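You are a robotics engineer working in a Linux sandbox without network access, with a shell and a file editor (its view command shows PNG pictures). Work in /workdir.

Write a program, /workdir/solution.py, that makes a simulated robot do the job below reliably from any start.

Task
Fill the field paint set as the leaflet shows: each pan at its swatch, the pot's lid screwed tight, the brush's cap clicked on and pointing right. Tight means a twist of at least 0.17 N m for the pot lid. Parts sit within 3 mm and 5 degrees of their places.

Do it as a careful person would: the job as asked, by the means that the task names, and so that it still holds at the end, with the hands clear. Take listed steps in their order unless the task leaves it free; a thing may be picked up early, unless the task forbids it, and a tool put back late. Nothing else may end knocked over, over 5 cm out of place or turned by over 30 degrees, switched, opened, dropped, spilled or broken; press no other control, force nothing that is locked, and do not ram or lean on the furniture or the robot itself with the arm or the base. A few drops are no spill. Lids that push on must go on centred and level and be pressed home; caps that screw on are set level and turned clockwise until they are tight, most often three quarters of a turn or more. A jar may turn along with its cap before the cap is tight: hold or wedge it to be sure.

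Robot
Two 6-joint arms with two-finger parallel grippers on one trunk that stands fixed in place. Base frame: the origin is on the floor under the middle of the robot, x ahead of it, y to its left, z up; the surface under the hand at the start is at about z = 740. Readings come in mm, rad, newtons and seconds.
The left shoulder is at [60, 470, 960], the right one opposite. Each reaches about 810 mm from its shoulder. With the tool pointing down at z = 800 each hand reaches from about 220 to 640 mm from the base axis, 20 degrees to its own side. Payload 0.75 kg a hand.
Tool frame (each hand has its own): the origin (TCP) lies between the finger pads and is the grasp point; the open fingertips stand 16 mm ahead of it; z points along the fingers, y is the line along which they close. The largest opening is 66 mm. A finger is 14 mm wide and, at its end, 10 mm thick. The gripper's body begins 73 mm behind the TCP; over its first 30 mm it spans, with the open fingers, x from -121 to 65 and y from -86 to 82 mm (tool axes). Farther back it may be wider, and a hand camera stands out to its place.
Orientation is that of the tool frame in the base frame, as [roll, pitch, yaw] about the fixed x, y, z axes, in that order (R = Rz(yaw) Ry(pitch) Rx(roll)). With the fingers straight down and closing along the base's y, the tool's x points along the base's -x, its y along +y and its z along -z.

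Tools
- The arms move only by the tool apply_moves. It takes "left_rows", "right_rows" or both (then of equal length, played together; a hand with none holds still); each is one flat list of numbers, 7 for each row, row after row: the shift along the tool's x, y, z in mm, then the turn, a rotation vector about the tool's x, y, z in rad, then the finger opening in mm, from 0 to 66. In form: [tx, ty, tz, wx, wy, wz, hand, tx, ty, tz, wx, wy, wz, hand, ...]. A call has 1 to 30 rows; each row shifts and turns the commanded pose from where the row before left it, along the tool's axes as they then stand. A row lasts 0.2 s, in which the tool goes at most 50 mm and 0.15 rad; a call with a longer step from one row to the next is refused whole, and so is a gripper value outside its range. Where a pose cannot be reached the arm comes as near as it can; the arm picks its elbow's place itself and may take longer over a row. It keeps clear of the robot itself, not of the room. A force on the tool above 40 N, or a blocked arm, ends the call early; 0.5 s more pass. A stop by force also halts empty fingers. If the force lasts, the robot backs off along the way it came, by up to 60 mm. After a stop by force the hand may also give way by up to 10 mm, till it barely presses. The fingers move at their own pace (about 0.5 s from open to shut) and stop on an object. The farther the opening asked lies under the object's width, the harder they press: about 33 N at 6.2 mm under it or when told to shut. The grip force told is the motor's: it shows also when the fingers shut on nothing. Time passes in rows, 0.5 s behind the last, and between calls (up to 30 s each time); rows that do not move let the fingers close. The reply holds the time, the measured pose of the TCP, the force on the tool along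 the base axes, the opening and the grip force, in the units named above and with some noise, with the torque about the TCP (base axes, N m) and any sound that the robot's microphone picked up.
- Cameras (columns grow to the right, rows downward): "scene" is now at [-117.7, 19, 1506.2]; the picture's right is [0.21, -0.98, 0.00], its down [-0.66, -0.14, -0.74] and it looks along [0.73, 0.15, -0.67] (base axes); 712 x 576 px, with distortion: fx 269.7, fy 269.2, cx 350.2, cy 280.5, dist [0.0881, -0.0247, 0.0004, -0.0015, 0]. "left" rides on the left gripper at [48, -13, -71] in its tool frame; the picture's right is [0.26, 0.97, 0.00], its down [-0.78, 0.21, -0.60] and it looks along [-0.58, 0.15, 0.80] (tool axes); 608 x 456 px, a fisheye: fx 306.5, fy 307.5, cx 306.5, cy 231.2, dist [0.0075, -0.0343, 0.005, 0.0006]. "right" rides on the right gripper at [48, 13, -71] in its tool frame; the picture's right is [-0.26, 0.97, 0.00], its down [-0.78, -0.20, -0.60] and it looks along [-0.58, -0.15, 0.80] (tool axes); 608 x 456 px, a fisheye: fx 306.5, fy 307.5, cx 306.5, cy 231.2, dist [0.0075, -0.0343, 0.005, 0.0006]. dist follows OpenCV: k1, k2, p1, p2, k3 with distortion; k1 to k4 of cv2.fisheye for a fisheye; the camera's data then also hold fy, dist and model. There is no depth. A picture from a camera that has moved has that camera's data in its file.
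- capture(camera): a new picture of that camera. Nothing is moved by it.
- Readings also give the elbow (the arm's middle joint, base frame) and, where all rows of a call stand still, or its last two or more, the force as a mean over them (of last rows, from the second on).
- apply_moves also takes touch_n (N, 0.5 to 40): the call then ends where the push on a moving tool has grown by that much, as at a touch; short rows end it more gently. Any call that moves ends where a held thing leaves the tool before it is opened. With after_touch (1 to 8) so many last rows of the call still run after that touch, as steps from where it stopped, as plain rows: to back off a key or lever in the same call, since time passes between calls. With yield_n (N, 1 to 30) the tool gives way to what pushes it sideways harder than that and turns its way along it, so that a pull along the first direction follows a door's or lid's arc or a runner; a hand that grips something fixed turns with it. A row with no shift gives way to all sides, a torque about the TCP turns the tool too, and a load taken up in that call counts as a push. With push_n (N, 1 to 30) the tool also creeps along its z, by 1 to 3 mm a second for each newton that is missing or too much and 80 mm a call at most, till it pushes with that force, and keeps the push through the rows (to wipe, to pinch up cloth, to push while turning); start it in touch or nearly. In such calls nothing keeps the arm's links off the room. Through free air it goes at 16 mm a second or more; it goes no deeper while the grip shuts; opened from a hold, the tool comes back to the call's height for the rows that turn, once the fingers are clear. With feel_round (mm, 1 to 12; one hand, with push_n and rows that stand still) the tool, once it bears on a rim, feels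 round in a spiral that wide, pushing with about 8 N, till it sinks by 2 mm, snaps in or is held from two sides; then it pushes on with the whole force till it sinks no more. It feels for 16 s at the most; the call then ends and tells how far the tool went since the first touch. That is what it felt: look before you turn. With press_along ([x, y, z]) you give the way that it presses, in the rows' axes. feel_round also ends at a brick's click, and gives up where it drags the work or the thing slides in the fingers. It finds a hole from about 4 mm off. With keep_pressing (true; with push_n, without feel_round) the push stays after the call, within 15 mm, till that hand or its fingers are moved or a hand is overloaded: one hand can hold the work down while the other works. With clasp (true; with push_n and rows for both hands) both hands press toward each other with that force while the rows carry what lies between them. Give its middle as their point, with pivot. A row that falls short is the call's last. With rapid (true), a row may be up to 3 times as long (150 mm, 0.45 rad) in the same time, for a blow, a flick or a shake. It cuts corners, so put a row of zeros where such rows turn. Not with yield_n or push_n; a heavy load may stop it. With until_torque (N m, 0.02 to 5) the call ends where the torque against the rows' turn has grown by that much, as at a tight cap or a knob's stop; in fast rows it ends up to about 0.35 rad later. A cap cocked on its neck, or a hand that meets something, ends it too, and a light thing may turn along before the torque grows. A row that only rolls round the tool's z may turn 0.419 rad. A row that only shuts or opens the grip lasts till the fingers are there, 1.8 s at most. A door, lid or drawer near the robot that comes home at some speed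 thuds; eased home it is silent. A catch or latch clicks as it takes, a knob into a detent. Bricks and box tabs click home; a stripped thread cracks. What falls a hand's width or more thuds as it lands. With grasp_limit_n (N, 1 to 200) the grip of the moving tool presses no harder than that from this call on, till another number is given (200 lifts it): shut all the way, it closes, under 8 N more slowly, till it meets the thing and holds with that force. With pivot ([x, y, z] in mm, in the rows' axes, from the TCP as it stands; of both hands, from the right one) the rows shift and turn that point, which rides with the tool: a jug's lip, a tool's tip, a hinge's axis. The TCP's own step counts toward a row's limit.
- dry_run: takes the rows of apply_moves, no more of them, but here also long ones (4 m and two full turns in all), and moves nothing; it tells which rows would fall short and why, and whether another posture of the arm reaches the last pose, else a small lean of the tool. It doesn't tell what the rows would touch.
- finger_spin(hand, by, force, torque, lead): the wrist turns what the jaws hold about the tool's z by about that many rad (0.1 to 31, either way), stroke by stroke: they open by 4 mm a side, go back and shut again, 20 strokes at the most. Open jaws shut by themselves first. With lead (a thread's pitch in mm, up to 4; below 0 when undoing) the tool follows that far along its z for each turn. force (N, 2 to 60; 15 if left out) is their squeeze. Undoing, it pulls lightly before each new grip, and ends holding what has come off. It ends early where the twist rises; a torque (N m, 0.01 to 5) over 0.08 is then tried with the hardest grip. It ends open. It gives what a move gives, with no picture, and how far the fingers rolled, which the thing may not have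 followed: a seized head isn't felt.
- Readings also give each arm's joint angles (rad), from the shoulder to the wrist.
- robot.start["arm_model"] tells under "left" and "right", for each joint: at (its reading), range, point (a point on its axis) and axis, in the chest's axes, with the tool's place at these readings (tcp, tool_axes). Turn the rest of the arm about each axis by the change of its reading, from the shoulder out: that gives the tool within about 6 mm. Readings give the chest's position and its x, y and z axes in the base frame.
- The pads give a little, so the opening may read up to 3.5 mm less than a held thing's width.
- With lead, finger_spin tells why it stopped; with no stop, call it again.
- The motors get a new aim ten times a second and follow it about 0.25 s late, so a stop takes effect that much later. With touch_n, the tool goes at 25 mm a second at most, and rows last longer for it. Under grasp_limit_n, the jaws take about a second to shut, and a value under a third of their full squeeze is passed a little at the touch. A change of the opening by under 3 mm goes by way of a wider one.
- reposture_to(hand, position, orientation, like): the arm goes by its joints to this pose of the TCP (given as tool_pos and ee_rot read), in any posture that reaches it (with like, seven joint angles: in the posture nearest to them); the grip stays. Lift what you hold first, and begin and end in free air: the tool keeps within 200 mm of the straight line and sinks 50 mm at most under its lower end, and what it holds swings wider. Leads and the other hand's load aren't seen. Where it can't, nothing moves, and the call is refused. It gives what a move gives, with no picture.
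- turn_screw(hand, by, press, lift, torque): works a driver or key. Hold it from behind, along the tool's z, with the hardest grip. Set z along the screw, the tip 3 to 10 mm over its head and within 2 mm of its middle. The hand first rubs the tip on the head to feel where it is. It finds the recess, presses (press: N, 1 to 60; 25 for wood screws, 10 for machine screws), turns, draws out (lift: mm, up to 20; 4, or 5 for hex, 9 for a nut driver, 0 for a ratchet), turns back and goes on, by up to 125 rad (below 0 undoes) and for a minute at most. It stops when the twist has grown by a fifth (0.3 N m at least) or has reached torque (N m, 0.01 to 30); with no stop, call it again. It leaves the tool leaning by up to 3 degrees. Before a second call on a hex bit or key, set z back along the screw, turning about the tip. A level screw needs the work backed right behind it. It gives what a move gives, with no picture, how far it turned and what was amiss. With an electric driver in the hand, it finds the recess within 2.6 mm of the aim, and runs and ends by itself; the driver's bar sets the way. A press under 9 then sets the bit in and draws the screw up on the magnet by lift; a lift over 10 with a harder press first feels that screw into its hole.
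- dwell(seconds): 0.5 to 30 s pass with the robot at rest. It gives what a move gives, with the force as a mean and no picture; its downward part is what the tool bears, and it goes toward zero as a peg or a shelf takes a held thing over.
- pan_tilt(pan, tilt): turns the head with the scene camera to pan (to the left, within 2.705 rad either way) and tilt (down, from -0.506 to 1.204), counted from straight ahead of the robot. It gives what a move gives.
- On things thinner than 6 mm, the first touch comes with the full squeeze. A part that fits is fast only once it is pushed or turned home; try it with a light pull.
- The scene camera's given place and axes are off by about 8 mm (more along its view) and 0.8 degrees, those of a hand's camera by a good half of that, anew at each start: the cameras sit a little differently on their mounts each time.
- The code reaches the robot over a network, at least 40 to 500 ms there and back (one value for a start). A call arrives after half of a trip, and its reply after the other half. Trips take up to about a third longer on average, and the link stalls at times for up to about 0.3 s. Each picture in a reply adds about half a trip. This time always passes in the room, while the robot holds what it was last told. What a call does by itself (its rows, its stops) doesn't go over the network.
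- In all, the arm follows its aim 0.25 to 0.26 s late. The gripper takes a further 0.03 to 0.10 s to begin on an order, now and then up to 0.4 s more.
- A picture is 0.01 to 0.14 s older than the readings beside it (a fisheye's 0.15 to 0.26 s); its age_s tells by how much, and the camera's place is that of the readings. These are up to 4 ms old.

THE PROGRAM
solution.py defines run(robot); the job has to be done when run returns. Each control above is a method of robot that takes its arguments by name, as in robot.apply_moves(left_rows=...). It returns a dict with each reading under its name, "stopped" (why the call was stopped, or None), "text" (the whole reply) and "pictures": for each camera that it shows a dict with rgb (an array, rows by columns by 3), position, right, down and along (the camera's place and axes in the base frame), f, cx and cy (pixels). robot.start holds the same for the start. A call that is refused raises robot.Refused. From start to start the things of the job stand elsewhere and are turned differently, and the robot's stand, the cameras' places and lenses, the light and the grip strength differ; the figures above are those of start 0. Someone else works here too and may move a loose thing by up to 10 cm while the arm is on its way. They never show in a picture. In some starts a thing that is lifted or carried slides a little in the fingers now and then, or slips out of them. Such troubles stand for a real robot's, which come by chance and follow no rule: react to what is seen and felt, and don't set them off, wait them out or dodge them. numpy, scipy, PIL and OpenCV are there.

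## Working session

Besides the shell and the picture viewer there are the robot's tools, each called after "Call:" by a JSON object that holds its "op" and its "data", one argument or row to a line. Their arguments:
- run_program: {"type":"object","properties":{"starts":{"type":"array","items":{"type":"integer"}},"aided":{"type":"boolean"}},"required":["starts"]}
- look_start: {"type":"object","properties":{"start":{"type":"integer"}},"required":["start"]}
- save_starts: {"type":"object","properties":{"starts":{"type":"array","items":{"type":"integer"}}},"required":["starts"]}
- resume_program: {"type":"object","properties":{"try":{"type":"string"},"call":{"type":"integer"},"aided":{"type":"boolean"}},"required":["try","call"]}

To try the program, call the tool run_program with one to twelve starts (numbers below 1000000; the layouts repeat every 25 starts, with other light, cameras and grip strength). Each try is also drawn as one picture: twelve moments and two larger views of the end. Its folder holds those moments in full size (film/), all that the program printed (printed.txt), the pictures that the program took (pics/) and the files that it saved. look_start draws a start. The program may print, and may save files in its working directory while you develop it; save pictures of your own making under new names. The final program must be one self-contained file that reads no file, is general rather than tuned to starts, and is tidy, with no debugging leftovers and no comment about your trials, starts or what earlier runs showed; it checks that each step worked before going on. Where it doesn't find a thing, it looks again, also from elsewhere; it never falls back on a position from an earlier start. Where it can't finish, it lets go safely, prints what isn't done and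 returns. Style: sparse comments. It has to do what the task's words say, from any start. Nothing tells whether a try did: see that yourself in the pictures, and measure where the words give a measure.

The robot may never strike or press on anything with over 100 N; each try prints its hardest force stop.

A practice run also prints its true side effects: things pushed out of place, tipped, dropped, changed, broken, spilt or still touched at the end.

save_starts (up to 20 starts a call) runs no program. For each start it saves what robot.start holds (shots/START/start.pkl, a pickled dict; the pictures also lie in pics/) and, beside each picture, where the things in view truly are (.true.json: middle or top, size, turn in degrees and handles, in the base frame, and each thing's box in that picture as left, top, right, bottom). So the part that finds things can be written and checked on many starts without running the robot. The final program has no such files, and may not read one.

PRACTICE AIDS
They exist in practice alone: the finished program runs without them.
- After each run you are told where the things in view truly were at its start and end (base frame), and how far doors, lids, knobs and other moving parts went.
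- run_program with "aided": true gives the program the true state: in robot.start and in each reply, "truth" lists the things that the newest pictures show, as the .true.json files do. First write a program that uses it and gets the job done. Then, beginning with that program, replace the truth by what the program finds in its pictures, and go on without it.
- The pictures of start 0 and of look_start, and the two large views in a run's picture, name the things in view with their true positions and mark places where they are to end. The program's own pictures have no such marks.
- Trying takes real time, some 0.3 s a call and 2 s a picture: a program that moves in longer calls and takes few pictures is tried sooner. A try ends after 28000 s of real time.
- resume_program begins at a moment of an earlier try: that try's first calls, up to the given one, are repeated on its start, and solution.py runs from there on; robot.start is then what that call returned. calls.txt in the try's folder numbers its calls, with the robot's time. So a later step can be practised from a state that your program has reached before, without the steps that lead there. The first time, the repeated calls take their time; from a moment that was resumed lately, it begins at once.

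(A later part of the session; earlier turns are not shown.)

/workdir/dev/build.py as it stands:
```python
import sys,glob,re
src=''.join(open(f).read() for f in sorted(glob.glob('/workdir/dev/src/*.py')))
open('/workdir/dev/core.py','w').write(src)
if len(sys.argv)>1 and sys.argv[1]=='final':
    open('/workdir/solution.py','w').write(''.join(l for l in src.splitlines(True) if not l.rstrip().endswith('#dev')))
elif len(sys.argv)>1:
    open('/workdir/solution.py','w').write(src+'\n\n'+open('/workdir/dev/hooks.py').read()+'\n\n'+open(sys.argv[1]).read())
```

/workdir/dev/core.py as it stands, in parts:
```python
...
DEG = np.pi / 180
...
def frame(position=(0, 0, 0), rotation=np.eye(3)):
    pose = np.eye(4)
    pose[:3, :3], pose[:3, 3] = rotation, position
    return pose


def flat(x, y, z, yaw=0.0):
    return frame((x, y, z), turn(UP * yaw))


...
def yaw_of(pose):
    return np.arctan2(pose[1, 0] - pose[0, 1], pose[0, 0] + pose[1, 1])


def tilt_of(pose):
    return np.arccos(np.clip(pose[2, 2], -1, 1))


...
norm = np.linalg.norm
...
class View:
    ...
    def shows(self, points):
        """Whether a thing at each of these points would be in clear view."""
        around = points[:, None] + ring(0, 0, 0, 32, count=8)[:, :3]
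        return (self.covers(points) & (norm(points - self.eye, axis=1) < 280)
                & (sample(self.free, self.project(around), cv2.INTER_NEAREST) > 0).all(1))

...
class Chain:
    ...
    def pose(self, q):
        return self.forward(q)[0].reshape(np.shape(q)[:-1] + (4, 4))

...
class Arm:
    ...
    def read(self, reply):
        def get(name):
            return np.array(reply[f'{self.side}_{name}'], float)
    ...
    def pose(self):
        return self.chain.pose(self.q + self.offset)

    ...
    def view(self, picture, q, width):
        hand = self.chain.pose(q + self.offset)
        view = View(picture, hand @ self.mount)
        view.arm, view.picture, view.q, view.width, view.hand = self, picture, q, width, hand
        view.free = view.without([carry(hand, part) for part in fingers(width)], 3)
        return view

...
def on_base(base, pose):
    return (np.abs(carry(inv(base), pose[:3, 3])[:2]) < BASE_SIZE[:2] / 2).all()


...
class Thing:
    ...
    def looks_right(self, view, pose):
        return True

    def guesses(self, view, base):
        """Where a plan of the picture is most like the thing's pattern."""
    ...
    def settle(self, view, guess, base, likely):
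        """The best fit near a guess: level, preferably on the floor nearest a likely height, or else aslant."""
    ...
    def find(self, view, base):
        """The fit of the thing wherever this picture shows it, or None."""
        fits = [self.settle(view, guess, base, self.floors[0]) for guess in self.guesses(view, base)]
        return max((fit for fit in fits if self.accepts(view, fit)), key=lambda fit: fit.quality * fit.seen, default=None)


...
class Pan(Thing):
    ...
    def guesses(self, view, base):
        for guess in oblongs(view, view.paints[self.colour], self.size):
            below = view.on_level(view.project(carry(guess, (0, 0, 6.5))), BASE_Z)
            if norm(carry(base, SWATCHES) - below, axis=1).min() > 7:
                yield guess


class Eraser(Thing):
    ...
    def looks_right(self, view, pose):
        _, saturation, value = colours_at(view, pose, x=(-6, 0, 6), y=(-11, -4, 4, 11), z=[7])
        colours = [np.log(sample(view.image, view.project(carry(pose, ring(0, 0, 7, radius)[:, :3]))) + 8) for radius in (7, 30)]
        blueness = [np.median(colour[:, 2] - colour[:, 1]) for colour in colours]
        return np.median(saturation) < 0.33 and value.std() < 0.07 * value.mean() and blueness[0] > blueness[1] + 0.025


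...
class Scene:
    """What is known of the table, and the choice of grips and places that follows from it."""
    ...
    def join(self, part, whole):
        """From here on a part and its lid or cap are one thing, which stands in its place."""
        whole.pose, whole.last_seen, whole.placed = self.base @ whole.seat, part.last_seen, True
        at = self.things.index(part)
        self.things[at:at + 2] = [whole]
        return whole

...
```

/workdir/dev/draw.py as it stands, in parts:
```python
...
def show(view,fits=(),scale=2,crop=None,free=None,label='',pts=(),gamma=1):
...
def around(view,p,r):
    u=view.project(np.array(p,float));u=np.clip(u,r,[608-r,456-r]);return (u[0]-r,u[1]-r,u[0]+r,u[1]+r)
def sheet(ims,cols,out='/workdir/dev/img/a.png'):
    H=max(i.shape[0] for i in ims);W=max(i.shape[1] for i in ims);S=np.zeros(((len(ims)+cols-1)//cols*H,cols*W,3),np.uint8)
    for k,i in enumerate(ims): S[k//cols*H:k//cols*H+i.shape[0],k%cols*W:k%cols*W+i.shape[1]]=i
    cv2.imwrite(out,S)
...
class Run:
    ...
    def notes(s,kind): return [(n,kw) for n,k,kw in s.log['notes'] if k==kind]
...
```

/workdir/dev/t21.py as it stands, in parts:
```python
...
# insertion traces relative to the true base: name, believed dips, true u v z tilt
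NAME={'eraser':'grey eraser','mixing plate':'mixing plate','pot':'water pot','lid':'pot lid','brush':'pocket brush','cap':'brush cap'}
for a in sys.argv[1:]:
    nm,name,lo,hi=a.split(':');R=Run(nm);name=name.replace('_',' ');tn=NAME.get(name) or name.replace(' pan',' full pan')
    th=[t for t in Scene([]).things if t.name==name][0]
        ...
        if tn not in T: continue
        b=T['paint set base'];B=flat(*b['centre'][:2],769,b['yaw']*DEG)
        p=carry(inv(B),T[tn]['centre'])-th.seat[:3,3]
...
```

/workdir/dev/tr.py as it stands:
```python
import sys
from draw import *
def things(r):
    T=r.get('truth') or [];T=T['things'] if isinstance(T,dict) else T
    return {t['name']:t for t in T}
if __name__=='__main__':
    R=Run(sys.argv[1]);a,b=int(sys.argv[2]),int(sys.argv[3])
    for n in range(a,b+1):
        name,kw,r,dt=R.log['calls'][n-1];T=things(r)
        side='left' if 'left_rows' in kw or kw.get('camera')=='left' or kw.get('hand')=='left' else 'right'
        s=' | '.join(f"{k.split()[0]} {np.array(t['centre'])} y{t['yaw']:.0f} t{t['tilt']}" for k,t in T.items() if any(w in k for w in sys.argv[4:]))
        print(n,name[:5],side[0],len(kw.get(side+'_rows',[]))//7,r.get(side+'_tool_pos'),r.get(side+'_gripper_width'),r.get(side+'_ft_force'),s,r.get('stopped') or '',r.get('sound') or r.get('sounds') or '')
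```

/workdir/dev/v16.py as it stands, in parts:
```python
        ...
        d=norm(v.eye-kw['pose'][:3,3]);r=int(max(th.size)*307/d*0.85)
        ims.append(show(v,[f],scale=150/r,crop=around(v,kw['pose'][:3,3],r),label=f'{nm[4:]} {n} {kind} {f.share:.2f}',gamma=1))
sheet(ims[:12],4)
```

```bash
cd /workdir/dev; cat > s2.py <<'E'
import sys,glob,re,numpy as np
rows=[]
for d in sorted(sum((glob.glob(f'/workdir/runs/{a}_*') for a in sys.argv[1:]),[])):
    L=open(d+'/log.txt').read().split('\n');name=None;dips=[]
    for i,l in enumerate(L):
        if '== ' in l: name=l.split('== ')[1];dips=[]
        if ' aim ' in l and dips: rows.append((d[-11:],name,dips,'retry',l[:3]));dips=[]
        if ' dip ' in l: dips.append([np.array(x.split(),float) for x in re.findall(r'\[([^\]]*)\]',l)])
        if ' sits ' in l and dips:
            nxt=[x for x in L[i+1:i+3] if '== ' in x]
            bad=bool(nxt) and nxt[0].split('== ')[1]==name and name!='pot'
            rows.append((d[-11:],name,dips,'BAD' if bad else 'ok',l[:3]));dips=[]
print(len(rows))
F=np.array([r[2][0][0] for r in rows if r[3]=='ok']);Z=np.array([r[2][-1][0] for r in rows if r[3]=='ok'])
np.set_printoptions(precision=1,suppress=True,linewidth=200)
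print('first ok pct',np.percentile(F,[2,10,50,90,98],axis=0).T);print('last ok pct',np.percentile(Z,[2,10,50,90,98],axis=0).T)
for r in rows:
    if r[3]!='ok' or r[2][0][0][2]>2.9 or r[2][-1][0][2]>2.2: print(r[0],r[4],r[1],r[3],' '.join(f'{a}{b[2]:.0f}' for a,b in r[2]))
E
python3 s2.py 025 024
```

```text
114
first ok pct [[ 0.8  1.2  2.   3.1  3.7]
 [ 0.6  1.1  2.3  3.4  3.9]
 [-0.   0.9  1.8  2.8  3.5]]
last ok pct [[-1.7 -1.2 -0.2  0.6  1.5]
 [-2.2 -1.2 -0.1  1.   2.4]
 [-1.4 -0.6  0.4  2.1  2.9]]
/025_start0 142 red pan BAD [2.  2.5 1.2]1 [1.3 0.5 1.5]-1 [-0.8 -1.4  3. ]-2 [-1.5 -1.8  2.1]10
/025_start0 327 brown pan ok [2.5 1.8 1.5]2 [1.4 0.1 2.4]-1 [ 0.1 -0.3  2.8]0 [-0.1  0.1  2.3]11
025_start16 102 orange pan ok [1.4 3.8 3.2]0 [-0.2  2.7  1.1]7 [0.1 1.2 0.8]0 [-0.2 -0.8 -0.1]1
025_start16 140 red pan BAD [4.8 3.6 4.4]1 [ 0.6 -0.9  2.4]-1 [ 0.3 -0.8  2.5]8 [ 0.  -0.4  2.4]11
025_start16 222 teal pan retry [2.  2.3 1.9]1 [ 0.5 -0.   3.2]-2 [ 0.3 -0.3  3.5]-1 [-0.8 -1.1  4. ]0
025_start16 230 teal pan retry [2.5 2.9 2.2]0 [1.  0.7 3.8]-1 [-0.1  0.4  4.5]-1 [-1.1 -0.5  4.5]3
025_start16 260 teal pan BAD [3.2 2.  2.1]0 [1.  0.3 3.3]-1 [ 0.9 -0.4  3. ]6 [ 0.8 -0.4  2.9]6
025_start16 316 brown pan BAD [3.1 2.8 2.5]1 [ 0.6 -0.5  3.5]-1 [ 1.2 -0.6  3.5]5 [ 0.8 -0.4  3.6]6
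025_start16 353 eraser ok [1.7 3.8 4.4]9 [-0.1  1.1  3.4]-1 [0.  0.4 2.5]5 [-0.2  0.1  2.5]7
025_start16 374 mixing plate ok [1.8 2.6 2.9]0 [-0.   0.6  0.3]1 [-0.1  0.6  0.2]1 [-0.5 -0.   0.5]-3
025_start18 133 pink pan ok [-0.1  3.9  3.5]2 [ 0.5  0.9 -0.4]1 [0.7 0.8 0.3]-2 [ 0.1  1.  -0.5]3
025_start18 171 blue pan ok [1.9 2.1 0.8]1 [-0.3  1.2 -1. ]1 [-0.4  0.9  0.5]-2 [-1.5 -0.4  2.8]-1
025_start24  76 yellow pan ok [2.  2.6 1.7]0 [1.1 1.9 0.7]5 [ 1.4  0.1 -0.3]2 [-1.4  0.   2.4]-2
025_start24 100 orange pan retry [3.  1.1 2.5]2 [1.9 0.3 1.3]2 [1.4 0.  2.4]-2 [-1.6 -1.9  4.4]-2
025_start24 140 red pan BAD [2.2 1.9 1.9]2 [-0.4  0.2  2.4]-0 [-0.5  0.1  2.2]6 [-0.3 -0.   2.2]6
025_start24 217 purple pan BAD [1.8 2.3 2.5]2 [ 0.9 -0.2  3.3]-1 [0.6 0.1 3. ]8 [ 0.1 -0.1  3. ]8
025_start24 347 brown pan ok [1.8 2.8 2.9]3 [-0.2 -0.   4.1]-2 [0.8 0.1 3.7]10 [ 0.5 -0.1  3. ]6
025_start24 404 pot ok [ 3.6 -0.5  3.8]3 [2.1 0.1 2.6]5 [0.5 0.6 0.4]10 [0.5 0.6 0.5]3
/025_start3  92 orange pan ok [1.6 3.7 3.2]1 [0.  4.  1.6]2 [-0.5  2.9  1.8]1 [-0.6  1.4  1.7]-0
/025_start3 112 red pan ok [2.  2.7 1.8]2 [ 1.9  0.3 -0.4]3 [ 1.  -0.2  0.2]-3 [ 0.3 -0.5  2.9]-1
/025_start3 225 green pan ok [1.2 2.6 3. ]2 [ 0.7  0.9 -1.1]1 [ 0.7  0.8 -1. ]1 [0.4 0.2 0.2]1
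/025_start4  86 yellow pan ok [3.3 1.7 2.9]6 [ 1.1 -0.1  0.5]2 [ 1.1  0.  -0.2]2 [-1.1 -0.5 -0.2]-2
/025_start4 106 orange pan ok [1.6 1.6 2.9]4 [1.2 0.2 1.1]-1 [ 0.4 -0.5  1.9]-1 [ 0.  -0.4  0.6]8
/025_start4 140 red pan ok [1.6 3.4 3.2]6 [0.8 1.8 2.7]-1 [0.9 0.6 0.9]5 [ 0.1 -0.6  1. ]1
/025_start8 192 teal pan retry [2.2 2.8 1.3]1 [ 1.1 -0.1  2.4]-1 [-0.3 -0.8  3.9]-0 [-0.4 -1.5  3.9]3
/025_start8 200 teal pan ok [2.6 1.4 2.1]1 [1.1 0.2 2.6]-2 [ 0.2 -0.8  3.9]-0 [ 0.5 -0.8  3.6]4
/025_start8 274 eraser BAD [1.3 2.4 0.3]0 [-1.9 -0.3 -1.9]-1
```

```bash
cd /workdir/dev; export OMP_NUM_THREADS=1 OPENBLAS_NUM_THREADS=1; cat > f1.py <<'E'
from draw import *
import sys
np.set_printoptions(precision=1,suppress=True,linewidth=200)
for nm in ['025_start16','025_start24','025_start0','025_start8','025_start3','025_start4','025_start13','025_start18']:
    R=Run(nm)
    for side in('left','right'):
        G=[kw for n,kw in R.notes('go') if kw['side']==side][8:]
        F=[g for g in G if not g['touching']]
        miss=np.array([g['q']-g['aim'] for g in F])*1e3;way=np.array([g['way'] for g in F]);n=np.array([g['n'] for g in F])
        sl=[np.polyfit(way[:,j],miss[:,j],1)[0] for j in range(6)]
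        print(nm,side[0],len(F),'slope',np.array(sl),'sd',miss.std(0),'mad',np.median(abs(miss),0))
E
timeout 300 python3 f1.py; cat > f2.py <<'E'
from draw import *
import sys
np.set_printoptions(precision=1,suppress=True,linewidth=200)
for a in sys.argv[1:]:
    nm,lo,hi=a.split(':');R=Run(nm)
    for n,g in R.notes('go'):
        if int(lo)<=n<=int(hi):
            c=R.arms[g['side']].chain
            print(n,g['side'][0],g['n'],'want',(g['aim']-g['first'])*1e3,'did',(g['q']-g['first'])*1e3,'way',g['way'],'miss',(c.pose(g['q'])-c.pose(g['aim']))[:3,3],g['force'])
E
timeout 100 python3 f2.py 025_start16:213:230 025_start24:96:100 025_start0:134:138
```

```text
025_start16 l 107 slope [-0.1  0.6 -0.1 -0.9  0.6 -0.4] sd [1.3 3.  4.9 3.3 5.  4.5] mad [0.7 1.9 3.1 2.2 3.6 3.1]
025_start16 r 100 slope [ 0.   0.1  0.3 -0.2 -0.   0.7] sd [1.3 3.6 4.8 2.9 4.8 4.4] mad [0.8 1.7 2.4 2.  3.2 2.9]
025_start24 l 169 slope [-0.2 -0.1  0.6  0.3  0.3  0.9] sd [1.4 3.3 4.6 3.9 5.  4.6] mad [0.8 2.2 2.5 2.7 3.5 3.2]
025_start24 r 105 slope [-0.1  1.1 -0.5  0.9  0.4  1.2] sd [2.  3.9 5.3 3.3 4.4 4. ] mad [0.9 2.5 3.4 2.2 2.9 2.5]
025_start0 l 181 slope [ 0.   0.5  0.4  0.4  0.2 -0.2] sd [2.3 4.6 6.4 3.  5.3 4.2] mad [1.2 2.3 4.1 2.  3.5 2.8]
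025_start0 r 91 slope [ 0.1  0.1  0.7  0.6 -0.6  0.9] sd [3.  4.6 7.  3.4 5.5 5.2] mad [1.5 3.  3.4 2.5 3.2 3.2]
025_start8 l 67 slope [-0.2 -0.3 -1.3  0.6  0.2  0.8] sd [1.8 2.7 4.3 3.8 4.7 4.3] mad [1.1 2.2 2.6 2.5 3.  2.7]
025_start8 r 147 slope [ 0.3  1.6 -1.3  0.8 -0.1 -0.1] sd [1.4 3.5 4.5 3.1 4.2 3.8] mad [0.9 2.2 2.6 1.9 2.6 2.5]
025_start3 l 84 slope [ 0.2 -2.3 -0.8 -0.1  1.6  1.5] sd [1.8 4.1 5.7 3.9 5.5 5.3] mad [1.1 3.3 3.3 3.  4.5 3.7]
025_start3 r 122 slope [ 0.4 -1.1  0.2  0.6  0.9  1.7] sd [1.9 4.1 5.7 3.7 5.4 5.3] mad [1.3 2.4 3.  2.7 3.4 3.6]
025_start4 l 92 slope [-0.8 -1.7  0.2  0.2  1.6 -0.3] sd [1.9 4.  5.3 3.2 4.8 4. ] mad [1.  2.9 3.  1.7 3.  2.6]
025_start4 r 146 slope [-0.4 -0.8 -0.1  0.5  0.6  0.9] sd [1.5 3.7 5.3 3.7 4.9 4.5] mad [0.9 2.2 3.5 2.1 2.6 2.7]
025_start13 l 72 slope [-0.5 -0.5  0.9  0.8  0.1  1.2] sd [2.  3.7 5.5 3.3 4.8 4.8] mad [0.7 2.7 3.1 2.1 3.6 2.7]
025_start13 r 135 slope [ 0.4  0.3 -1.1  0.1 -0.1  0.7] sd [2.2 3.6 4.4 3.4 5.5 4.6] mad [1.1 1.5 2.9 2.3 3.7 3.2]
025_start18 l 77 slope [-0.3 -1.3 -0.   0.6  1.5  0.6] sd [1.5 3.1 3.9 3.7 4.7 4.1] mad [0.5 1.9 2.6 2.6 3.4 2.4]
025_start18 r 140 slope [-0.1  1.  -0.2  0.6  1.4  1.2] sd [1.4 3.3 4.5 3.7 5.1 4.5] mad [0.8 1.7 2.6 2.3 4.2 2.9]
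214 l 6 want [  4.5  48.6 -39.  -20.2  -7.2  18.2] did [  4.8  46.5 -34.7 -21.1  -9.4  21.3] way [ 1.  1. -1. -1. -1.  1.] miss [-0.3  0.4 -0.1] [-2.8  5.3  0.4]
215 l 5 want [-0.4 11.5 -3.2  3.8 -7.8 -7.2] did [-0.3 10.4 -2.5  2.2 -7.5 -3.4] way [ 0.6  1.  -1.   1.  -1.  -1. ] miss [0.1 0.2 0.3] [-3.7  5.3  0.7]
216 l 7 want [  0.9 -15.5  38.    7.5 -21.8 -11.4] did [  1.4 -19.2  35.9   7.5 -25.  -11.2] way [ 1. -1.  1.  1. -1. -1.] miss [ 1.1 -1.6  3.3] [ 5.9 -6.8 -1.8]
217 l 6 want [-0.9  0.2  9.2  1.4 -0.2 -2.4] did [-0.7 -2.7  5.2  5.3 -3.6 -6.4] way [ 0.1 -0.8  1.   1.  -1.  -1. ] miss [ 1.2 -2.3  3.6] [ 1.7 -1.9 -1. ]
218 l 7 want [-0.8  0.6  8.6 -2.8  1.3  2.3] did [-0.9 -3.5  4.4  1.7  3.   5.9] way [-0.8 -0.3  1.  -1.   0.3  1. ] miss [ 0.6 -1.9  4.1] [ 1.  -1.1  0.3]
219 l 5 want [  0.  -25.1  -4.5  -8.8  28.4  12. ] did [ -0.  -25.4  -9.3 -11.2  34.3  10.2] way [-0.8 -1.  -1.  -1.   1.   1. ] miss [ 0.3 -0.2  1.4] [-0.4  0.1 -3.8]
220 l 2 want [  1.    2.6 -25.3 -12.1  27.   12.9] did [ -0.1   3.4 -24.7  -8.5  31.6   9.2] way [ 0.2  1.  -1.  -1.   1.   1. ] miss [-0.8  0.8 -0.9] [-4.2  5.2  0.1]
222 l 6 want [  0.8  44.2 -23.1  -2.7 -21.5   2. ] did [ -0.5  43.9 -19.9   0.9 -21.9   1.9] way [ 1.  1. -1. -1. -1.  1.] miss [-0.3  0.8 -0.8] [-4.1  4.4  1.5]
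223 l 5 want [ 1.2  9.6 -2.  -0.8 -9.7 -3.9] did [ 0.9 10.1 -5.4 -2.3 -8.3 -4.9] way [ 1.  1. -1. -1. -1. -1.] miss [ 0.7 -0.3  0.7] [-4.2  5.5  0.3]
224 l 7 want [  1.3 -17.3  42.5   7.3 -23.2  -6.3] did [  2.6 -21.5  40.1   3.  -29.9  -2.7] way [ 1. -1.  1.  1. -1. -1.] miss [ 1.8 -2.1  3.8] [ 5.  -6.3 -1. ]
225 l 7 want [-1.4 -2.7 16.3  6.3  0.  -6.5] did [-1.7 -6.9 12.5  6.6 -7.5 -6.9] way [-0.4 -1.   1.   1.  -1.  -1. ] miss [ 2.6 -2.4  4.5] [ 1.8 -3.4 -1.3]
226 l 8 want [1.1 1.3 9.6 0.1 4.5 0.2] did [-1.2 -1.7  2.7  4.7  4.4 -3.8] way [ 0.7  0.3  1.   1.   1.  -0.8] miss [ 2.5 -1.8  4.5] [ 0.2 -0.7  3.3]
227 l 5 want [  0.  -25.   -4.5  -8.6  28.4  11.7] did [  1.1 -23.7 -13.9 -11.8  34.5  15.8] way [ 0.7 -1.  -1.  -1.   1.   1. ] miss [ 0.5 -1.3  1.9] [ 1.2 -0.9 -1.4]
228 l 1 want [  0.4   4.5 -26.9 -11.   33.3  13.4] did [ -0.7   4.9 -24.4  -6.6  30.7   5.1] way [ 1.  1. -1. -1.  1.  1.] miss [-0.1  0.2 -0.8] [-4.3  5.1  0.4]
230 l 6 want [  0.4  40.4 -18.5   0.8 -19.   -0.7] did [  0.5  39.3 -15.9   1.1 -18.7  -5.5] way [ 1.   1.  -1.  -0.2 -1.   0.3] miss [-0.6  0.4 -0.2] [-5.   4.8  0.1]
96 l 8 want [-10.3  -1.8   6.4  -6.    0.9  -1.4] did [-7.3 -6.   3.9 -2.8  4.1 -6.1] way [-1. -1.  1. -1.  1. -1.] miss [-0.5 -2.5  3.4] [ 3.  -2.8 -1.7]
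97 l 5 want [ -0.  -32.8   1.4 -28.3  16.5  38.9] did [ -0.9 -30.5   2.3 -25.6  16.   36. ] way [-1. -1.  1. -1.  1.  1.] miss [-0.   0.4 -1.2] [ 3.2 -1.6 -2.5]
98 l 2 want [  9.9 -17.1  -1.  -22.7   1.6  41.2] did [  9.6 -15.5  -0.5 -17.9   0.2  36.8] way [ 1. -1.  0. -1. -1.  1.] miss [ 0.1 -0.2 -0.6] [ 2.3 -0.9 -2.1]
100 l 6 want [  2.9  36.6   3.8  37.1 -23.8 -46.3] did [  4.   38.6   4.   40.2 -25.3 -55.6] way [ 1.  1.  1.  1. -1. -1.] miss [-0.4 -0.5 -0.9] [ 0.2 -0.4  1.4]
134 l 4 want [-0.7  1.1 -4.9 -2.4  0.4  2.5] did [-0.3  1.1 -0.6 -2.3  0.5  0.6] way [ 0.3  1.   1.  -1.  -1.   1. ] miss [-1.2  1.  -1.1] [-0.4  1.2  1. ]
135 l 5 want [ -0.4   9.9  -2.4  -1.5 -11.5   4.9] did [ -0.2  10.6  -2.3  -4.5 -12.2  10.5] way [-0.1  1.  -1.  -1.  -1.   1. ] miss [ 0.3  0.2 -0.3] [-2.1  2.9  1.2]
136 l 7 want [ -0.4 -11.6  29.3   0.8 -17.2  -1. ] did [  1.1 -15.5  28.   -0.9 -24.2   4.9] way [-0.6 -1.   1.  -0.2 -1.   0. ] miss [ 1.4 -2.5  2.3] [ 5.  -5.9 -1.1]
137 l 7 want [-2.6 -0.5 11.1  0.9  1.5 -5.4] did [-1.2 -8.3 10.6  2.   1.5 -2. ] way [-1.  -1.   1.   0.7  0.5 -1. ] miss [ 0.5 -1.8  4. ] [ 1.9 -3.2 -1.9]
138 l 7 want [-1.4  8.2  0.5 -1.2 -0.5 -3.2] did [-0.4  0.2  3.1 -0.3 -2.4 -2.7] way [-1.   1.   1.  -0.5 -0.1 -1. ] miss [ 0.1 -1.2  3.3] [ 0.3 -1.6 10. ]
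```

```bash
cd /workdir/dev; for s in 18 24 3; do echo "## $s"; awk '/== brush/{p=1} p' ../runs/025_start$s/log.txt | grep -v "aim\|push\|plan" | cut -c1-150 | sed 's/ [0-9]*s / /' | head -48; done
```

```text
## 18
423 == brush
426     spot brush [363.71 145.9  764.65] -3.23 0.21 0.95 1.00
428     at grip [-0.33  0.28  0.12] -0.12 [ 0.8 -0.5  1.8]
429     width 10.60 12.00
431     held [-0.23 -0.23 -1.6 ] [0.03 1.29 0.11] 0.83 0.39 431
433     held [ 0.05  0.04 -0.02] [0.   0.   0.04] 0.85 0.38 433
433     base [388.34  -4.68 769.16] -92.67 0.24 0.98 448
435     lay [ 18.74 -71.34   7.11] [-0.03 -0.28  0.16]
439     base [388.5   -4.53 768.85] -92.75 0.14 0.95 421
439   sits brush [ 4.56 -0.24  0.11] [-0.    1.22 -0.23] 0.91 1.00 439
439 == cap
441     spot cap [382.16 210.19 765.63] -3.38 0.24 0.96 1.00
441 mouth 0.26
443     spot cap [382.59 210.17 765.42] -3.30 0.20 0.94 1.00
445     at grip [-1.46 -0.11 -0.75] 0.76 [ 0.6 -0.2  1.3]
446     width 10.60 12.00
448     held [-0.13 -0.04 -0.03] [0.   0.03 0.  ] 0.90 0.53 448
448   set down cap [467.8 152.2 757. ] -90.00
455     spot cap [467.96 152.88 757.85] -90.56 0.06 0.92 1.00
455 == cap
457     spot cap [468.31 153.27 758.67] -90.52 0.02 0.95 1.00
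459     at grip [-0.02  0.28  0.14] -0.12 [-0.6  0.   2.3]
460     width 10.50 12.00
462     held [ 0.35 -0.25 -0.06] [-0.08 -0.22 -0.18] 0.91 0.68 462
464     held [ 0.05 -0.11  0.13] [0.04 0.09 0.08] 0.77 0.68 464
464     base [389.24  -3.86 769.97] -92.91 0.18 0.86 356
466     entry [0.2  0.25 1.14] [-2.5  6.7  1.5] base [388.0, -3.0, 760.0] y-92 t0 | brush [316.0, -42.0, 770.0] y178 t90 | cap [312.0, -133.0, 7
467     slid [ 1.23 -0.63  1.41] [ 3.1 -6.9 -1.8] base [388.0, -3.0, 760.0] y-92 t0 | brush [316.0, -42.0, 770.0] y178 t90 | cap [313.0, -104.0,
471     base [390.17  -4.67 769.64] -92.73 0.33 0.96 108
471   sits cap [29.25 -0.97 -0.14] [-0.2   3.37  0.82] 0.64 1.00 471
471 == cap
474     hold [-96.05 -67.96  -0.86] [-4.7  4.7 22.7] base [388.0, -3.0, 760.0] y-92 t0
476   sits cap [25.43 -2.16 -0.19] [-0.    0.8  -1.13] 0.71 1.00 476
476   TROUBLE the cap was not seen in the groove
480 == cap
484     hold [-97.53 -68.17  -0.57] [-4.   4.1 22.6] base [389.0, -4.0, 760.0] y-93 t0
486     base [389.44  -6.44 769.07] -93.30 0.21 0.63 360
486   sits cap [25.   -0.6  -0.03] [ 0.03  0.1  -0.76] 0.65 1.00 486
502     base [389.48  -4.29 768.81] -93.20 0.11 0.96 776
502   sits yellow pan [-0.14  0.12 -0.37] [-0.04 -1.01  0.1 ] 0.98 1.00 502
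502   sits orange pan [-0.22  0.18 -0.39] [ 0.21 -1.03 -0.04] 1.00 1.00 502
502   sits red pan [-0.11  0.18 -0.54] [-0.18 -0.42  0.07] 1.00 1.00 502
502   sits pink pan [ 0.03 -0.02  0.12] [ 0.2  -0.05 -0.08] 0.98 1.00 502
502   sits purple pan [ 0.02  0.08 -0.03] [-0.11 -0.14 -0.02] 1.00 1.00 502
502   sits blue pan [-0.02  0.12  0.02] [ 0.05  0.   -0.02] 1.00 1.00 502
502   sits teal pan [-0.03 -0.06  0.07] [ 0.19 -0.03 -0.01] 1.00 1.00 502
502   sits green pan [ 0.07 -0.18 -0.1 ] [0.11 0.27 0.14] 1.00 0.85 502
502   sits eraser [ 0. -0.  0.] [ 0.  0. -0.] 0.00 0.00 502
## 24
496 == brush
499     spot brush [357.1  200.58 763.68] 0.13 0.19 0.97 1.00
503     at grip [ 0.09 -1.02  0.46] -0.46 [-1.8 -0.1  0.3]
504     width 10.20 12.00
506     held [-0.46 -0.06 -2.03] [-0.06 -0.62 -0.02] 0.87 0.37 506
508     held [ 0.02  0.1  -0.05] [-0.01  0.01 -0.01] 0.82 0.37 508
508     base [381.14  -2.95 769.85] -88.67 0.12 0.94 449
510     lay [ 17.95 -71.93   6.66] [-0.14 -0.04  0.03]
514     base [382.66  -3.47 770.21] -88.75 0.23 0.85 420
514   sits brush [ 1.57 -0.6   2.12] [0.07 4.27 0.52] 0.87 1.00 514
514 == brush
516     base [383.21  -3.68 769.6 ] -88.72 0.25 0.76 425
516     spot brush [311.89 -22.14 770.43] -88.88 0.82 0.89 1.00
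524     at grip [-0.98  0.89 -2.67] 2.77 [-1.1  2.7  9.9]
525     width 10.50 12.00
527     held [ 0.63  0.04 -2.  ] [0.11 1.57 0.32] 0.97 0.42 527
529     held [ 0.02  0.03 -0.01] [ 0.   -0.01 -0.01] 0.97 0.42 529
529     base [383.05  -3.81 770.11] -88.96 0.34 0.84 374
531     lay [ 18.04 -71.66   3.05] [-0.1   0.03  0.02]
535     base [382.62  -3.71 770.31] -88.86 0.24 0.83 371
535   sits brush [ 5.71 -0.02 -0.01] [-0.17  2.44  0.4 ] 0.82 1.00 535
535 == cap
537     spot cap [372.37 265.61 765.11] -0.31 0.40 0.96 1.00
537 mouth 0.26
539     spot cap [373.07 265.63 764.52] -0.18 0.06 1.00 1.00
541     at grip [-0.58  1.08  0.78] -0.78 [0.9 0.2 1.2]
542     width 10.70 12.00
544     held [0.29 0.2  0.  ] [-0.   -0.04 -0.03] 0.93 0.52 544
544   set down cap [426.12 148.34 757.  ] -90.00
551     spot cap [426.48 148.05 757.07] -90.66 0.03 0.95 1.00
551 == cap
553     spot cap [426.53 148.37 757.42] -90.49 0.03 1.00 1.00
555     at grip [ 0.93  0.16 -0.69] 0.25 [-2.6  1.6  1.9]
556     width 11.00 12.00
558     held [-0.07  0.13 -0.12] [ 0.03 -0.02  0.06] 0.86 0.68 558
560     held [ 0.02  0.01 -0.01] [0.01 0.01 0.03] 0.73 0.68 560
560     base [383.64  -4.03 770.01] -88.69 0.22 0.77 347
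562     entry [ 0.76 -0.63  1.08] [-0.9  2.4  3.4] base [382.0, -4.0, 760.0] y-89 t0 | brush [311.0, -47.0, 770.0] y-179 t90 | cap [313.0, -139.
563     slid [ 1.32 -1.02  0.99] [ 1.3 -6.9 -1.9] base [382.0, -4.0, 760.0] y-89 t0 | brush [311.0, -47.0, 770.0] y-179 t90 | cap [312.0, -109.0
567     base [383.67  -4.53 770.46] -88.50 0.30 0.85 126
567   sits cap [26.58  0.41  0.4 ] [-0.23 -1.23 -0.68] 0.71 1.00 567
567 == cap
570     hold [-97.94 -68.54  -0.42] [-6.6  9.4 22.7] base [382.0, -4.0, 760.0] y-89 t0
572   sits cap [26.57  1.42 -0.03] [ 0.16 -0.49  0.12] 0.67 1.00 572
572   TROUBLE the cap was not seen in the groove
576 == cap
580     hold [-97.81 -68.99  -0.41] [-5.7  7.5 22.9] base [382.0, -4.0, 760.0] y-89 t0
582     base [385.48  -5.49 769.14] -89.06 0.10 0.63 359
## 3
376 == brush
379     spot brush [355.42 137.38 764.33] -2.86 0.10 0.96 1.00
381     at grip [-0.43  0.1  -0.01] 0.01 [0.5 0.3 1. ]
382     width 10.50 12.00
384     held [ 0.33 -0.24 -1.77] [-0.14  1.78 -0.13] 0.89 0.63 384
386     held [-0.03  0.06 -0.05] [-0.   -0.04  0.06] 0.82 0.63 386
386     base [380.5  -16.51 768.92] -91.62 0.28 0.94 369
388     lay [ 20.33 -69.6    7.93] [ 0.21 -0.63  0.04]
392     base [380.49 -16.72 769.11] -91.83 0.22 0.93 390
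392   sits brush [ 6.15 -0.54  0.19] [ 0.07  0.22 -0.57] 0.82 1.00 392
392 == cap
394     spot cap [374.41 200.96 765.46] -3.00 0.16 0.93 1.00
394 mouth 0.30
396     spot cap [375.51 201.43 764.91] -2.97 0.17 0.93 1.00
398     at grip [-0.56  0.26 -0.57] 0.57 [-2.6  1.8  1.3]
399     width 10.80 12.00
401     held [ 0.23 -0.09  0.  ] [-0.   -0.01 -0.  ] 0.95 0.69 401
401   set down cap [482.82 137.12 757.  ] 0.00
408     spot cap [483.41 136.33 757.37] -0.16 0.10 0.96 1.00
408 == cap
410     spot cap [483.9  136.07 756.37] -0.32 0.05 1.00 0.68
415     at grip [ 0.23 -0.42 -0.41] 0.28 [-3.1  2.9  1.2]
416     width 11.10 12.00
418     held [ 0.09 -0.19 -2.7 ] [-0.16 -0.06 -0.19] 0.94 0.77 418
420     held [ 0.05 -0.08  0.04] [0.07 0.   0.14] 0.92 0.77 420
420     base [381.07 -16.21 768.86] -92.00 0.24 0.90 340
422     entry [ 1.12 -0.53  1.82] [ 1.2 -1.8  2.4] base [383.0, -16.0, 760.0] y-91 t0 | brush [310.0, -57.0, 770.0] y178 t90 | cap [309.0, -148.
423     slid [ 1.46 -0.46  0.74] [ 0.6 -2.6 -1.4] base [383.0, -16.0, 760.0] y-91 t0 | brush [311.0, -51.0, 771.0] y-179 t89 | cap [310.0, -118.
427   sits cap [27.51 -0.5   0.23] [ 0.11 -1.96 -2.28] 0.43 0.84 427
427 == cap
430     base [379.89 -15.93 769.45] -91.75 0.17 0.75 387
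430     spot cap [ 305.   -116.89  769.89] -92.20 0.09 0.79 1.00
432     at grip [-0.86 -0.88 -0.29] 0.29 [0.9 0.9 1.4]
433     width 10.90 12.00
435     held [0.04 0.09 0.04] [-0.   -0.04 -0.09] 0.88 0.42 435
437     held [-0.01  0.1   0.01] [-0.   -0.03  0.01] 0.88 0.43 437
437     base [379.74 -15.15 769.  ] -91.89 0.16 0.96 370
439     entry [ 0.73 -0.86 -1.33] [1.  0.2 3.4] base [383.0, -16.0, 760.0] y-91 t0 | brush [310.0, -79.0, 770.0] y178 t90 | cap [308.0, -146.0, 
440     slid [ 1.65  0.29 -0.59] [-2.2 -4.7  1.2] base [383.0, -16.0, 760.0] y-91 t0 | brush [311.0, -66.0, 770.0] y179 t90 | cap [310.0, -117.0
444     base [379.83 -16.05 769.66] -91.79 0.19 0.76 389
444   sits cap [26.27  0.35  0.02] [-0.12  0.59  0.31] 0.74 1.00 444
444 == cap
448     hold [-96.46 -68.67  -1.18] [-3.1  4.9 18.4] base [383.0, -16.0, 760.0] y-91 t0
450     base [379.71 -16.19 768.65] -91.92 0.09 0.75 411
450   sits cap [26.46  0.54 -0.02] [-0.14  0.5   0.13] 0.67 1.00 450
466     base [381.11 -16.3  768.22] -91.71 0.27 0.94 723
466   sits yellow pan [-0.34  0.22 -0.29] [-0.35 -0.61 -0.69] 1.00 1.00 466
466   sits orange pan [-0.03  0.33 -0.42] [-0.17 -0.46 -0.63] 1.00 1.00 466
```

```bash
cd /workdir/dev; export OMP_NUM_THREADS=1 OPENBLAS_NUM_THREADS=1; awk '/== mixing plate/{p=1} /== pot/{p=0} p' ../runs/025_start0/log.txt | grep -v " base " | cut -c1-150 | sed 's/ [0-9]*s / /' | head -40; timeout 100 python3 tr.py 025_start0 343 347 mixing | cut -c1-200; awk '/== eraser/{p=1} /== mixing/{p=0} p' ../runs/025_start13/log.txt | grep -v " base " | cut -c1-150 | sed 's/ [0-9]*s / /' | head -12; timeout 100 python3 tr.py 025_start13 222 226 eraser | cut -c1-200
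```

```text
346 == mixing plate
346   seek mixing plate
393   TROUBLE the mixing plate was not found
393 == mixing plate
393   seek mixing plate
419   plan mixing plate left 2.94 lean 8.00 skew 0.00 None
421     spot mixing plate [371.93 404.7  752.06] 130.41 7.72 0.96 1.00
421   plan mixing plate left 1.56 lean 8.00 skew 0.00 None
423     at grip [-0.15 -0.4   0.69] -0.66 [-0.4 -0.1  1.6]
424     width 47.20 48.00
426     held [-0.11 -0.06  0.02] [ 0.09  0.09 -0.12] 0.86 0.91 426
428     held [ 0.    0.17 -0.07] [ 0.05  0.02 -0.08] 0.84 0.91 428
429     aim [-0.18  0.55 -0.02] [ 0.12 -0.01  0.26]
430     dip [2.71 3.02 0.89] [ 0.4 -0.5  0.5] 4.45
431     dip [ 0.87  0.42 -0.02] [ 4.6 -4.1 -2.5] 3.85
432     dip [-0.09 -0.24  0.52] [ 2.6 -4.  -1.6] 4.55
433     dip [-1.17 -0.96  0.53] [ 1.7 -3.8  2.3] 4.35
437   sits mixing plate [-0.14 -0.81 -0.53] [ 0.15 -0.34  0.05] 0.99 1.00 437
343 apply r 2 [361.2, 54.9, 789.5] 29.8 [0.7, 2.2, -0.1] mixing [375. 402. 753.] y130 t7  
344 apply r 4 [362.4, 53.5, 802.1] 29.8 [-0.1, 0.7, -2.2] mixing [375. 402. 753.] y130 t7  
345 apply r 4 [362.9, 55.0, 823.1] 66.0 [1.2, 4.2, -2.2] mixing [375. 402. 753.] y130 t7  
346 captu r 0 None None None mixing [375. 402. 753.] y130 t7  
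347 apply r 24 [295.0, -415.4, 949.8] 66.0 [3.6, 0.5, 0.5] mixing [375. 402. 753.] y130 t7  
222  == eraser
222    plan eraser left 3.57 lean 16.00 skew 0.00 None
225      spot eraser [434.25 140.99 756.39] 134.52 46.23 0.74 1.00
225    seek eraser
252   plan eraser right 3.73 lean 8.00 skew 0.00 None
254     spot eraser [ 522.59 -351.79  745.54] 172.36 0.18 0.70 1.00
254   plan eraser right 1.72 lean 8.00 skew 0.00 None
256     at grip [ 0.38 -0.77 -0.72] 0.66 [-2.3  0.   1.6]
257     width 22.90 24.00
259     held [ 0.09 -0.02 -1.84] [-0.82 -1.27 -0.55] 1.00 0.66 259
261     held [ 0.01 -0.   -0.08] [-0.02 -0.07  0.04] 1.00 0.65 261
262     aim [-0.77  1.05  0.58] [-0.21 -0.02 -0.08]
222 captu r 0 None None None grey [ 521. -361.  747.] y172 t0  
223 apply r 22 [301.1, -423.9, 944.2] 65.6 [3.6, 1.4, 0.6] grey [ 521. -361.  747.] y172 t0  
224 apply l 21 [435.5, 142.8, 839.8] 65.9 [1.5, -0.2, 1.2] grey [ 521. -361.  747.] y172 t0  
225 captu l 0 None None None grey [ 521. -361.  747.] y172 t0  
226 apply l 16 [419.6, 160.3, 908.5] 65.9 [-3.1, 1.9, -0.6] grey [ 521. -361.  747.] y172 t0  
```

```bash
cd /workdir/dev; export OMP_NUM_THREADS=1 OPENBLAS_NUM_THREADS=1; python3 build.py; cat > d1.py <<'E'
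from tr import *
NAME={'eraser':'grey eraser','mixing plate':'mixing plate','pot':'water pot','lid':'pot lid','brush':'pocket brush','cap':'brush cap'}
names=[a.replace('_',' ') for a in sys.argv[2:]]
for d in sorted(glob.glob(f'/workdir/runs/{sys.argv[1]}*')):
    R=Run(d.split('/')[-1]);out={}
    for n in sorted(R.views):
        if n not in R.files: continue
        T=things(R.log['calls'][n-1][2]);v=None
        if 'paint set base' not in T: continue
        b=T['paint set base'];B=flat(*b['centre'][:2],769,b['yaw']*DEG)
        for th in Scene([]).things:
            if th.name not in names and not(names==['pans'] and 'pan' in th.name): continue
            t=T.get(NAME.get(th.name) or th.name.replace(' pan',' full pan'))
            if not t or t['centre'][2]>775 or on_base(B,frame(t['centre'])): continue
            v=v or R.view(n,True)
            p=np.array([t['centre']],float)
            if not v.shows(p)[0]: continue
            f=th.find(v,B)
            ok=f is not None and norm(f.pose[:2,3]-p[0,:2])<(35 if th.name=='brush' else 20)
            out.setdefault(th.name,[]).append((n,ok,f is not None and not ok,t['tilt']))
    print(d[-11:],' | '.join(f"{k.split()[0]} t{o[-1][3]} {sum(x[1] for x in o)}/{len(o)} "+','.join(str(x[0])+'!'*int(x[2]) for x in o if not x[1])[:50] for k,o in out.items()),flush=True)
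E
(timeout 560 python3 d1.py 025 mixing_plate > o1.txt &  timeout 560 python3 d1.py 025 eraser > o2.txt; wait); cat o1.txt o2.txt
```

```text
/025_start0 mixing t7 2/7 43,63,69,373,393
025_start13 mixing t0 5/5 
025_start16 mixing t0 5/5 
025_start18 mixing t9 2/2 
025_start24 mixing t0 6/6 
/025_start3 mixing t12 2/3 29
/025_start4 mixing t0 4/5 27
/025_start8 mixing t12 3/3 
/025_start0 eraser t0 4/5 90
025_start13 eraser t0 3/3 
025_start16 eraser t24 1/2 337
025_start18 eraser t0 2/2 
025_start24 eraser t0 5/6 350
/025_start3 eraser t0 2/2 
/025_start4 eraser t0 5/8 61,258,266
/025_start8 eraser t22 2/4 40,58
```

```bash
cd /workdir/dev; export OMP_NUM_THREADS=1 OPENBLAS_NUM_THREADS=1; cat > d2.py <<'E'
from tr import *
NAME={'eraser':'grey eraser','mixing plate':'mixing plate','pot':'water pot','lid':'pot lid','brush':'pocket brush','cap':'brush cap'}
ims=[]
for a in sys.argv[1:]:
    nm,name,calls=a.split(':');R=Run(nm);name=name.replace('_',' ')
    for n in map(int,calls.split(',')):
        T=things(R.log['calls'][n-1][2]);b=T['paint set base'];B=flat(*b['centre'][:2],769,b['yaw']*DEG)
        th=[t for t in Scene([]).things if t.name==name][0];t=T[NAME.get(name) or name.replace(' pan',' full pan')];p=np.array(t['centre'],float)
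        v=R.view(n,True);gs=[g for g in th.guesses(v,B) if norm(g[:2,3]-p[:2])<25]
        fs=[th.settle(v,g,B,th.floors[0]) for g in gs]
        print(nm,n,p,t['yaw'],t['tilt'],'d',int(norm(v.eye-p)),[(g[:2,3].round().tolist(),int(yaw_of(g)/DEG),f.pose[:3,3].round().tolist(),int(tilt_of(f.pose)/DEG),round(float(f.share),2),round(float(f.seen),2),bool(th.looks_right(v,f.pose))) for g,f in zip(gs,fs)])
        r=int(max(th.size)*307/norm(v.eye-p)*0.9)
        ims.append(show(v,fs[:1],scale=150/r,crop=around(v,p,r),label=f'{nm[4:]} {n}'))
sheet(ims[:16],4)
E
timeout 300 python3 d2.py 025_start0:mixing_plate:43,63,69,373,393 025_start3:mixing_plate:29 025_start4:mixing_plate:27 025_start0:eraser:90 025_start16:eraser:337 025_start24:eraser:350 025_start4:eraser:61,258,266 025_start8:eraser:40,58
```

```text
025_start0 43 [375. 401. 753.] 130.0 7 d 262 [([370.0, 403.0], 131, [372.0, 406.0, 752.0], 1, 0.7, 0.97, True), ([388.0, 382.0], 131, [390.0, 385.0, 752.0], 0, 0.54, 1.0, True)]
025_start0 63 [375. 401. 753.] 130.0 7 d 264 [([372.0, 401.0], 131, [372.0, 406.0, 751.0], 1, 0.68, 1.0, True), ([388.0, 383.0], 131, [390.0, 383.0, 754.0], 0, 0.37, 1.0, True)]
025_start0 69 [375. 401. 753.] 130.0 7 d 243 [([370.0, 406.0], 131, [371.0, 406.0, 754.0], 0, 0.71, 1.0, True), ([388.0, 385.0], 131, [389.0, 385.0, 756.0], 0, 0.45, 1.0, True)]
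025_start0 373 [375. 402. 753.] 130.0 7 d 244 [([370.0, 406.0], 131, [371.0, 405.0, 755.0], 0, 0.71, 1.0, True), ([388.0, 385.0], 131, [389.0, 384.0, 756.0], 0, 0.46, 1.0, True)]
025_start0 393 [375. 402. 753.] 130.0 7 d 269 [([368.0, 407.0], 131, [369.0, 407.0, 756.0], 1, 0.65, 1.0, True), ([388.0, 386.0], 131, [391.0, 384.0, 755.0], 0, 0.39, 1.0, True)]
025_start3 29 [484. 262. 756.] 34.0 12 d 270 [([482.0, 260.0], 33, [485.0, 262.0, 755.0], 1, 0.64, 1.0, True), ([504.0, 275.0], 33, [505.0, 276.0, 756.0], 0, 0.42, 1.0, True)]
025_start4 27 [417. 259. 755.] 145.0 10 d 271 [([427.0, 251.0], 148, [428.0, 254.0, 753.0], 1, 0.56, 1.0, True), ([406.0, 265.0], 144, [406.0, 268.0, 756.0], 0, 0.47, 1.0, True)]
025_start0 90 [576. -49. 758.] -95.0 0 d 167 []
025_start16 337 [ 281. -223.  755.] 105.0 24 d 130 [([285.0, -223.0], 107, [286.0, -225.0, 755.0], 21, 0.84, 1.0, False)]
025_start24 350 [ 607. -160.  758.] -14.0 0 d 123 []
025_start4 61 [575.  45. 758.] -163.0 0 d 125 []
025_start4 258 [575.  45. 758.] -163.0 0 d 134 [([583.0, 36.0], 16, [583.0, 36.0, 759.0], 1, 0.97, 1.0, False)]
025_start4 266 [575.  45. 758.] -163.0 0 d 123 [([583.0, 33.0], 17, [583.0, 35.0, 758.0], 1, 0.95, 1.0, False)]
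025_start8 40 [ 369. -349.  755.] 45.0 23 d 234 [([372.0, -349.0], 45, [373.0, -350.0, 758.0], 0, 0.67, 1.0, True)]
025_start8 58 [ 369. -349.  755.] 45.0 23 d 258 [([371.0, -349.0], 42, [370.0, -348.0, 759.0], 0, 0.54, 1.0, True)]
```

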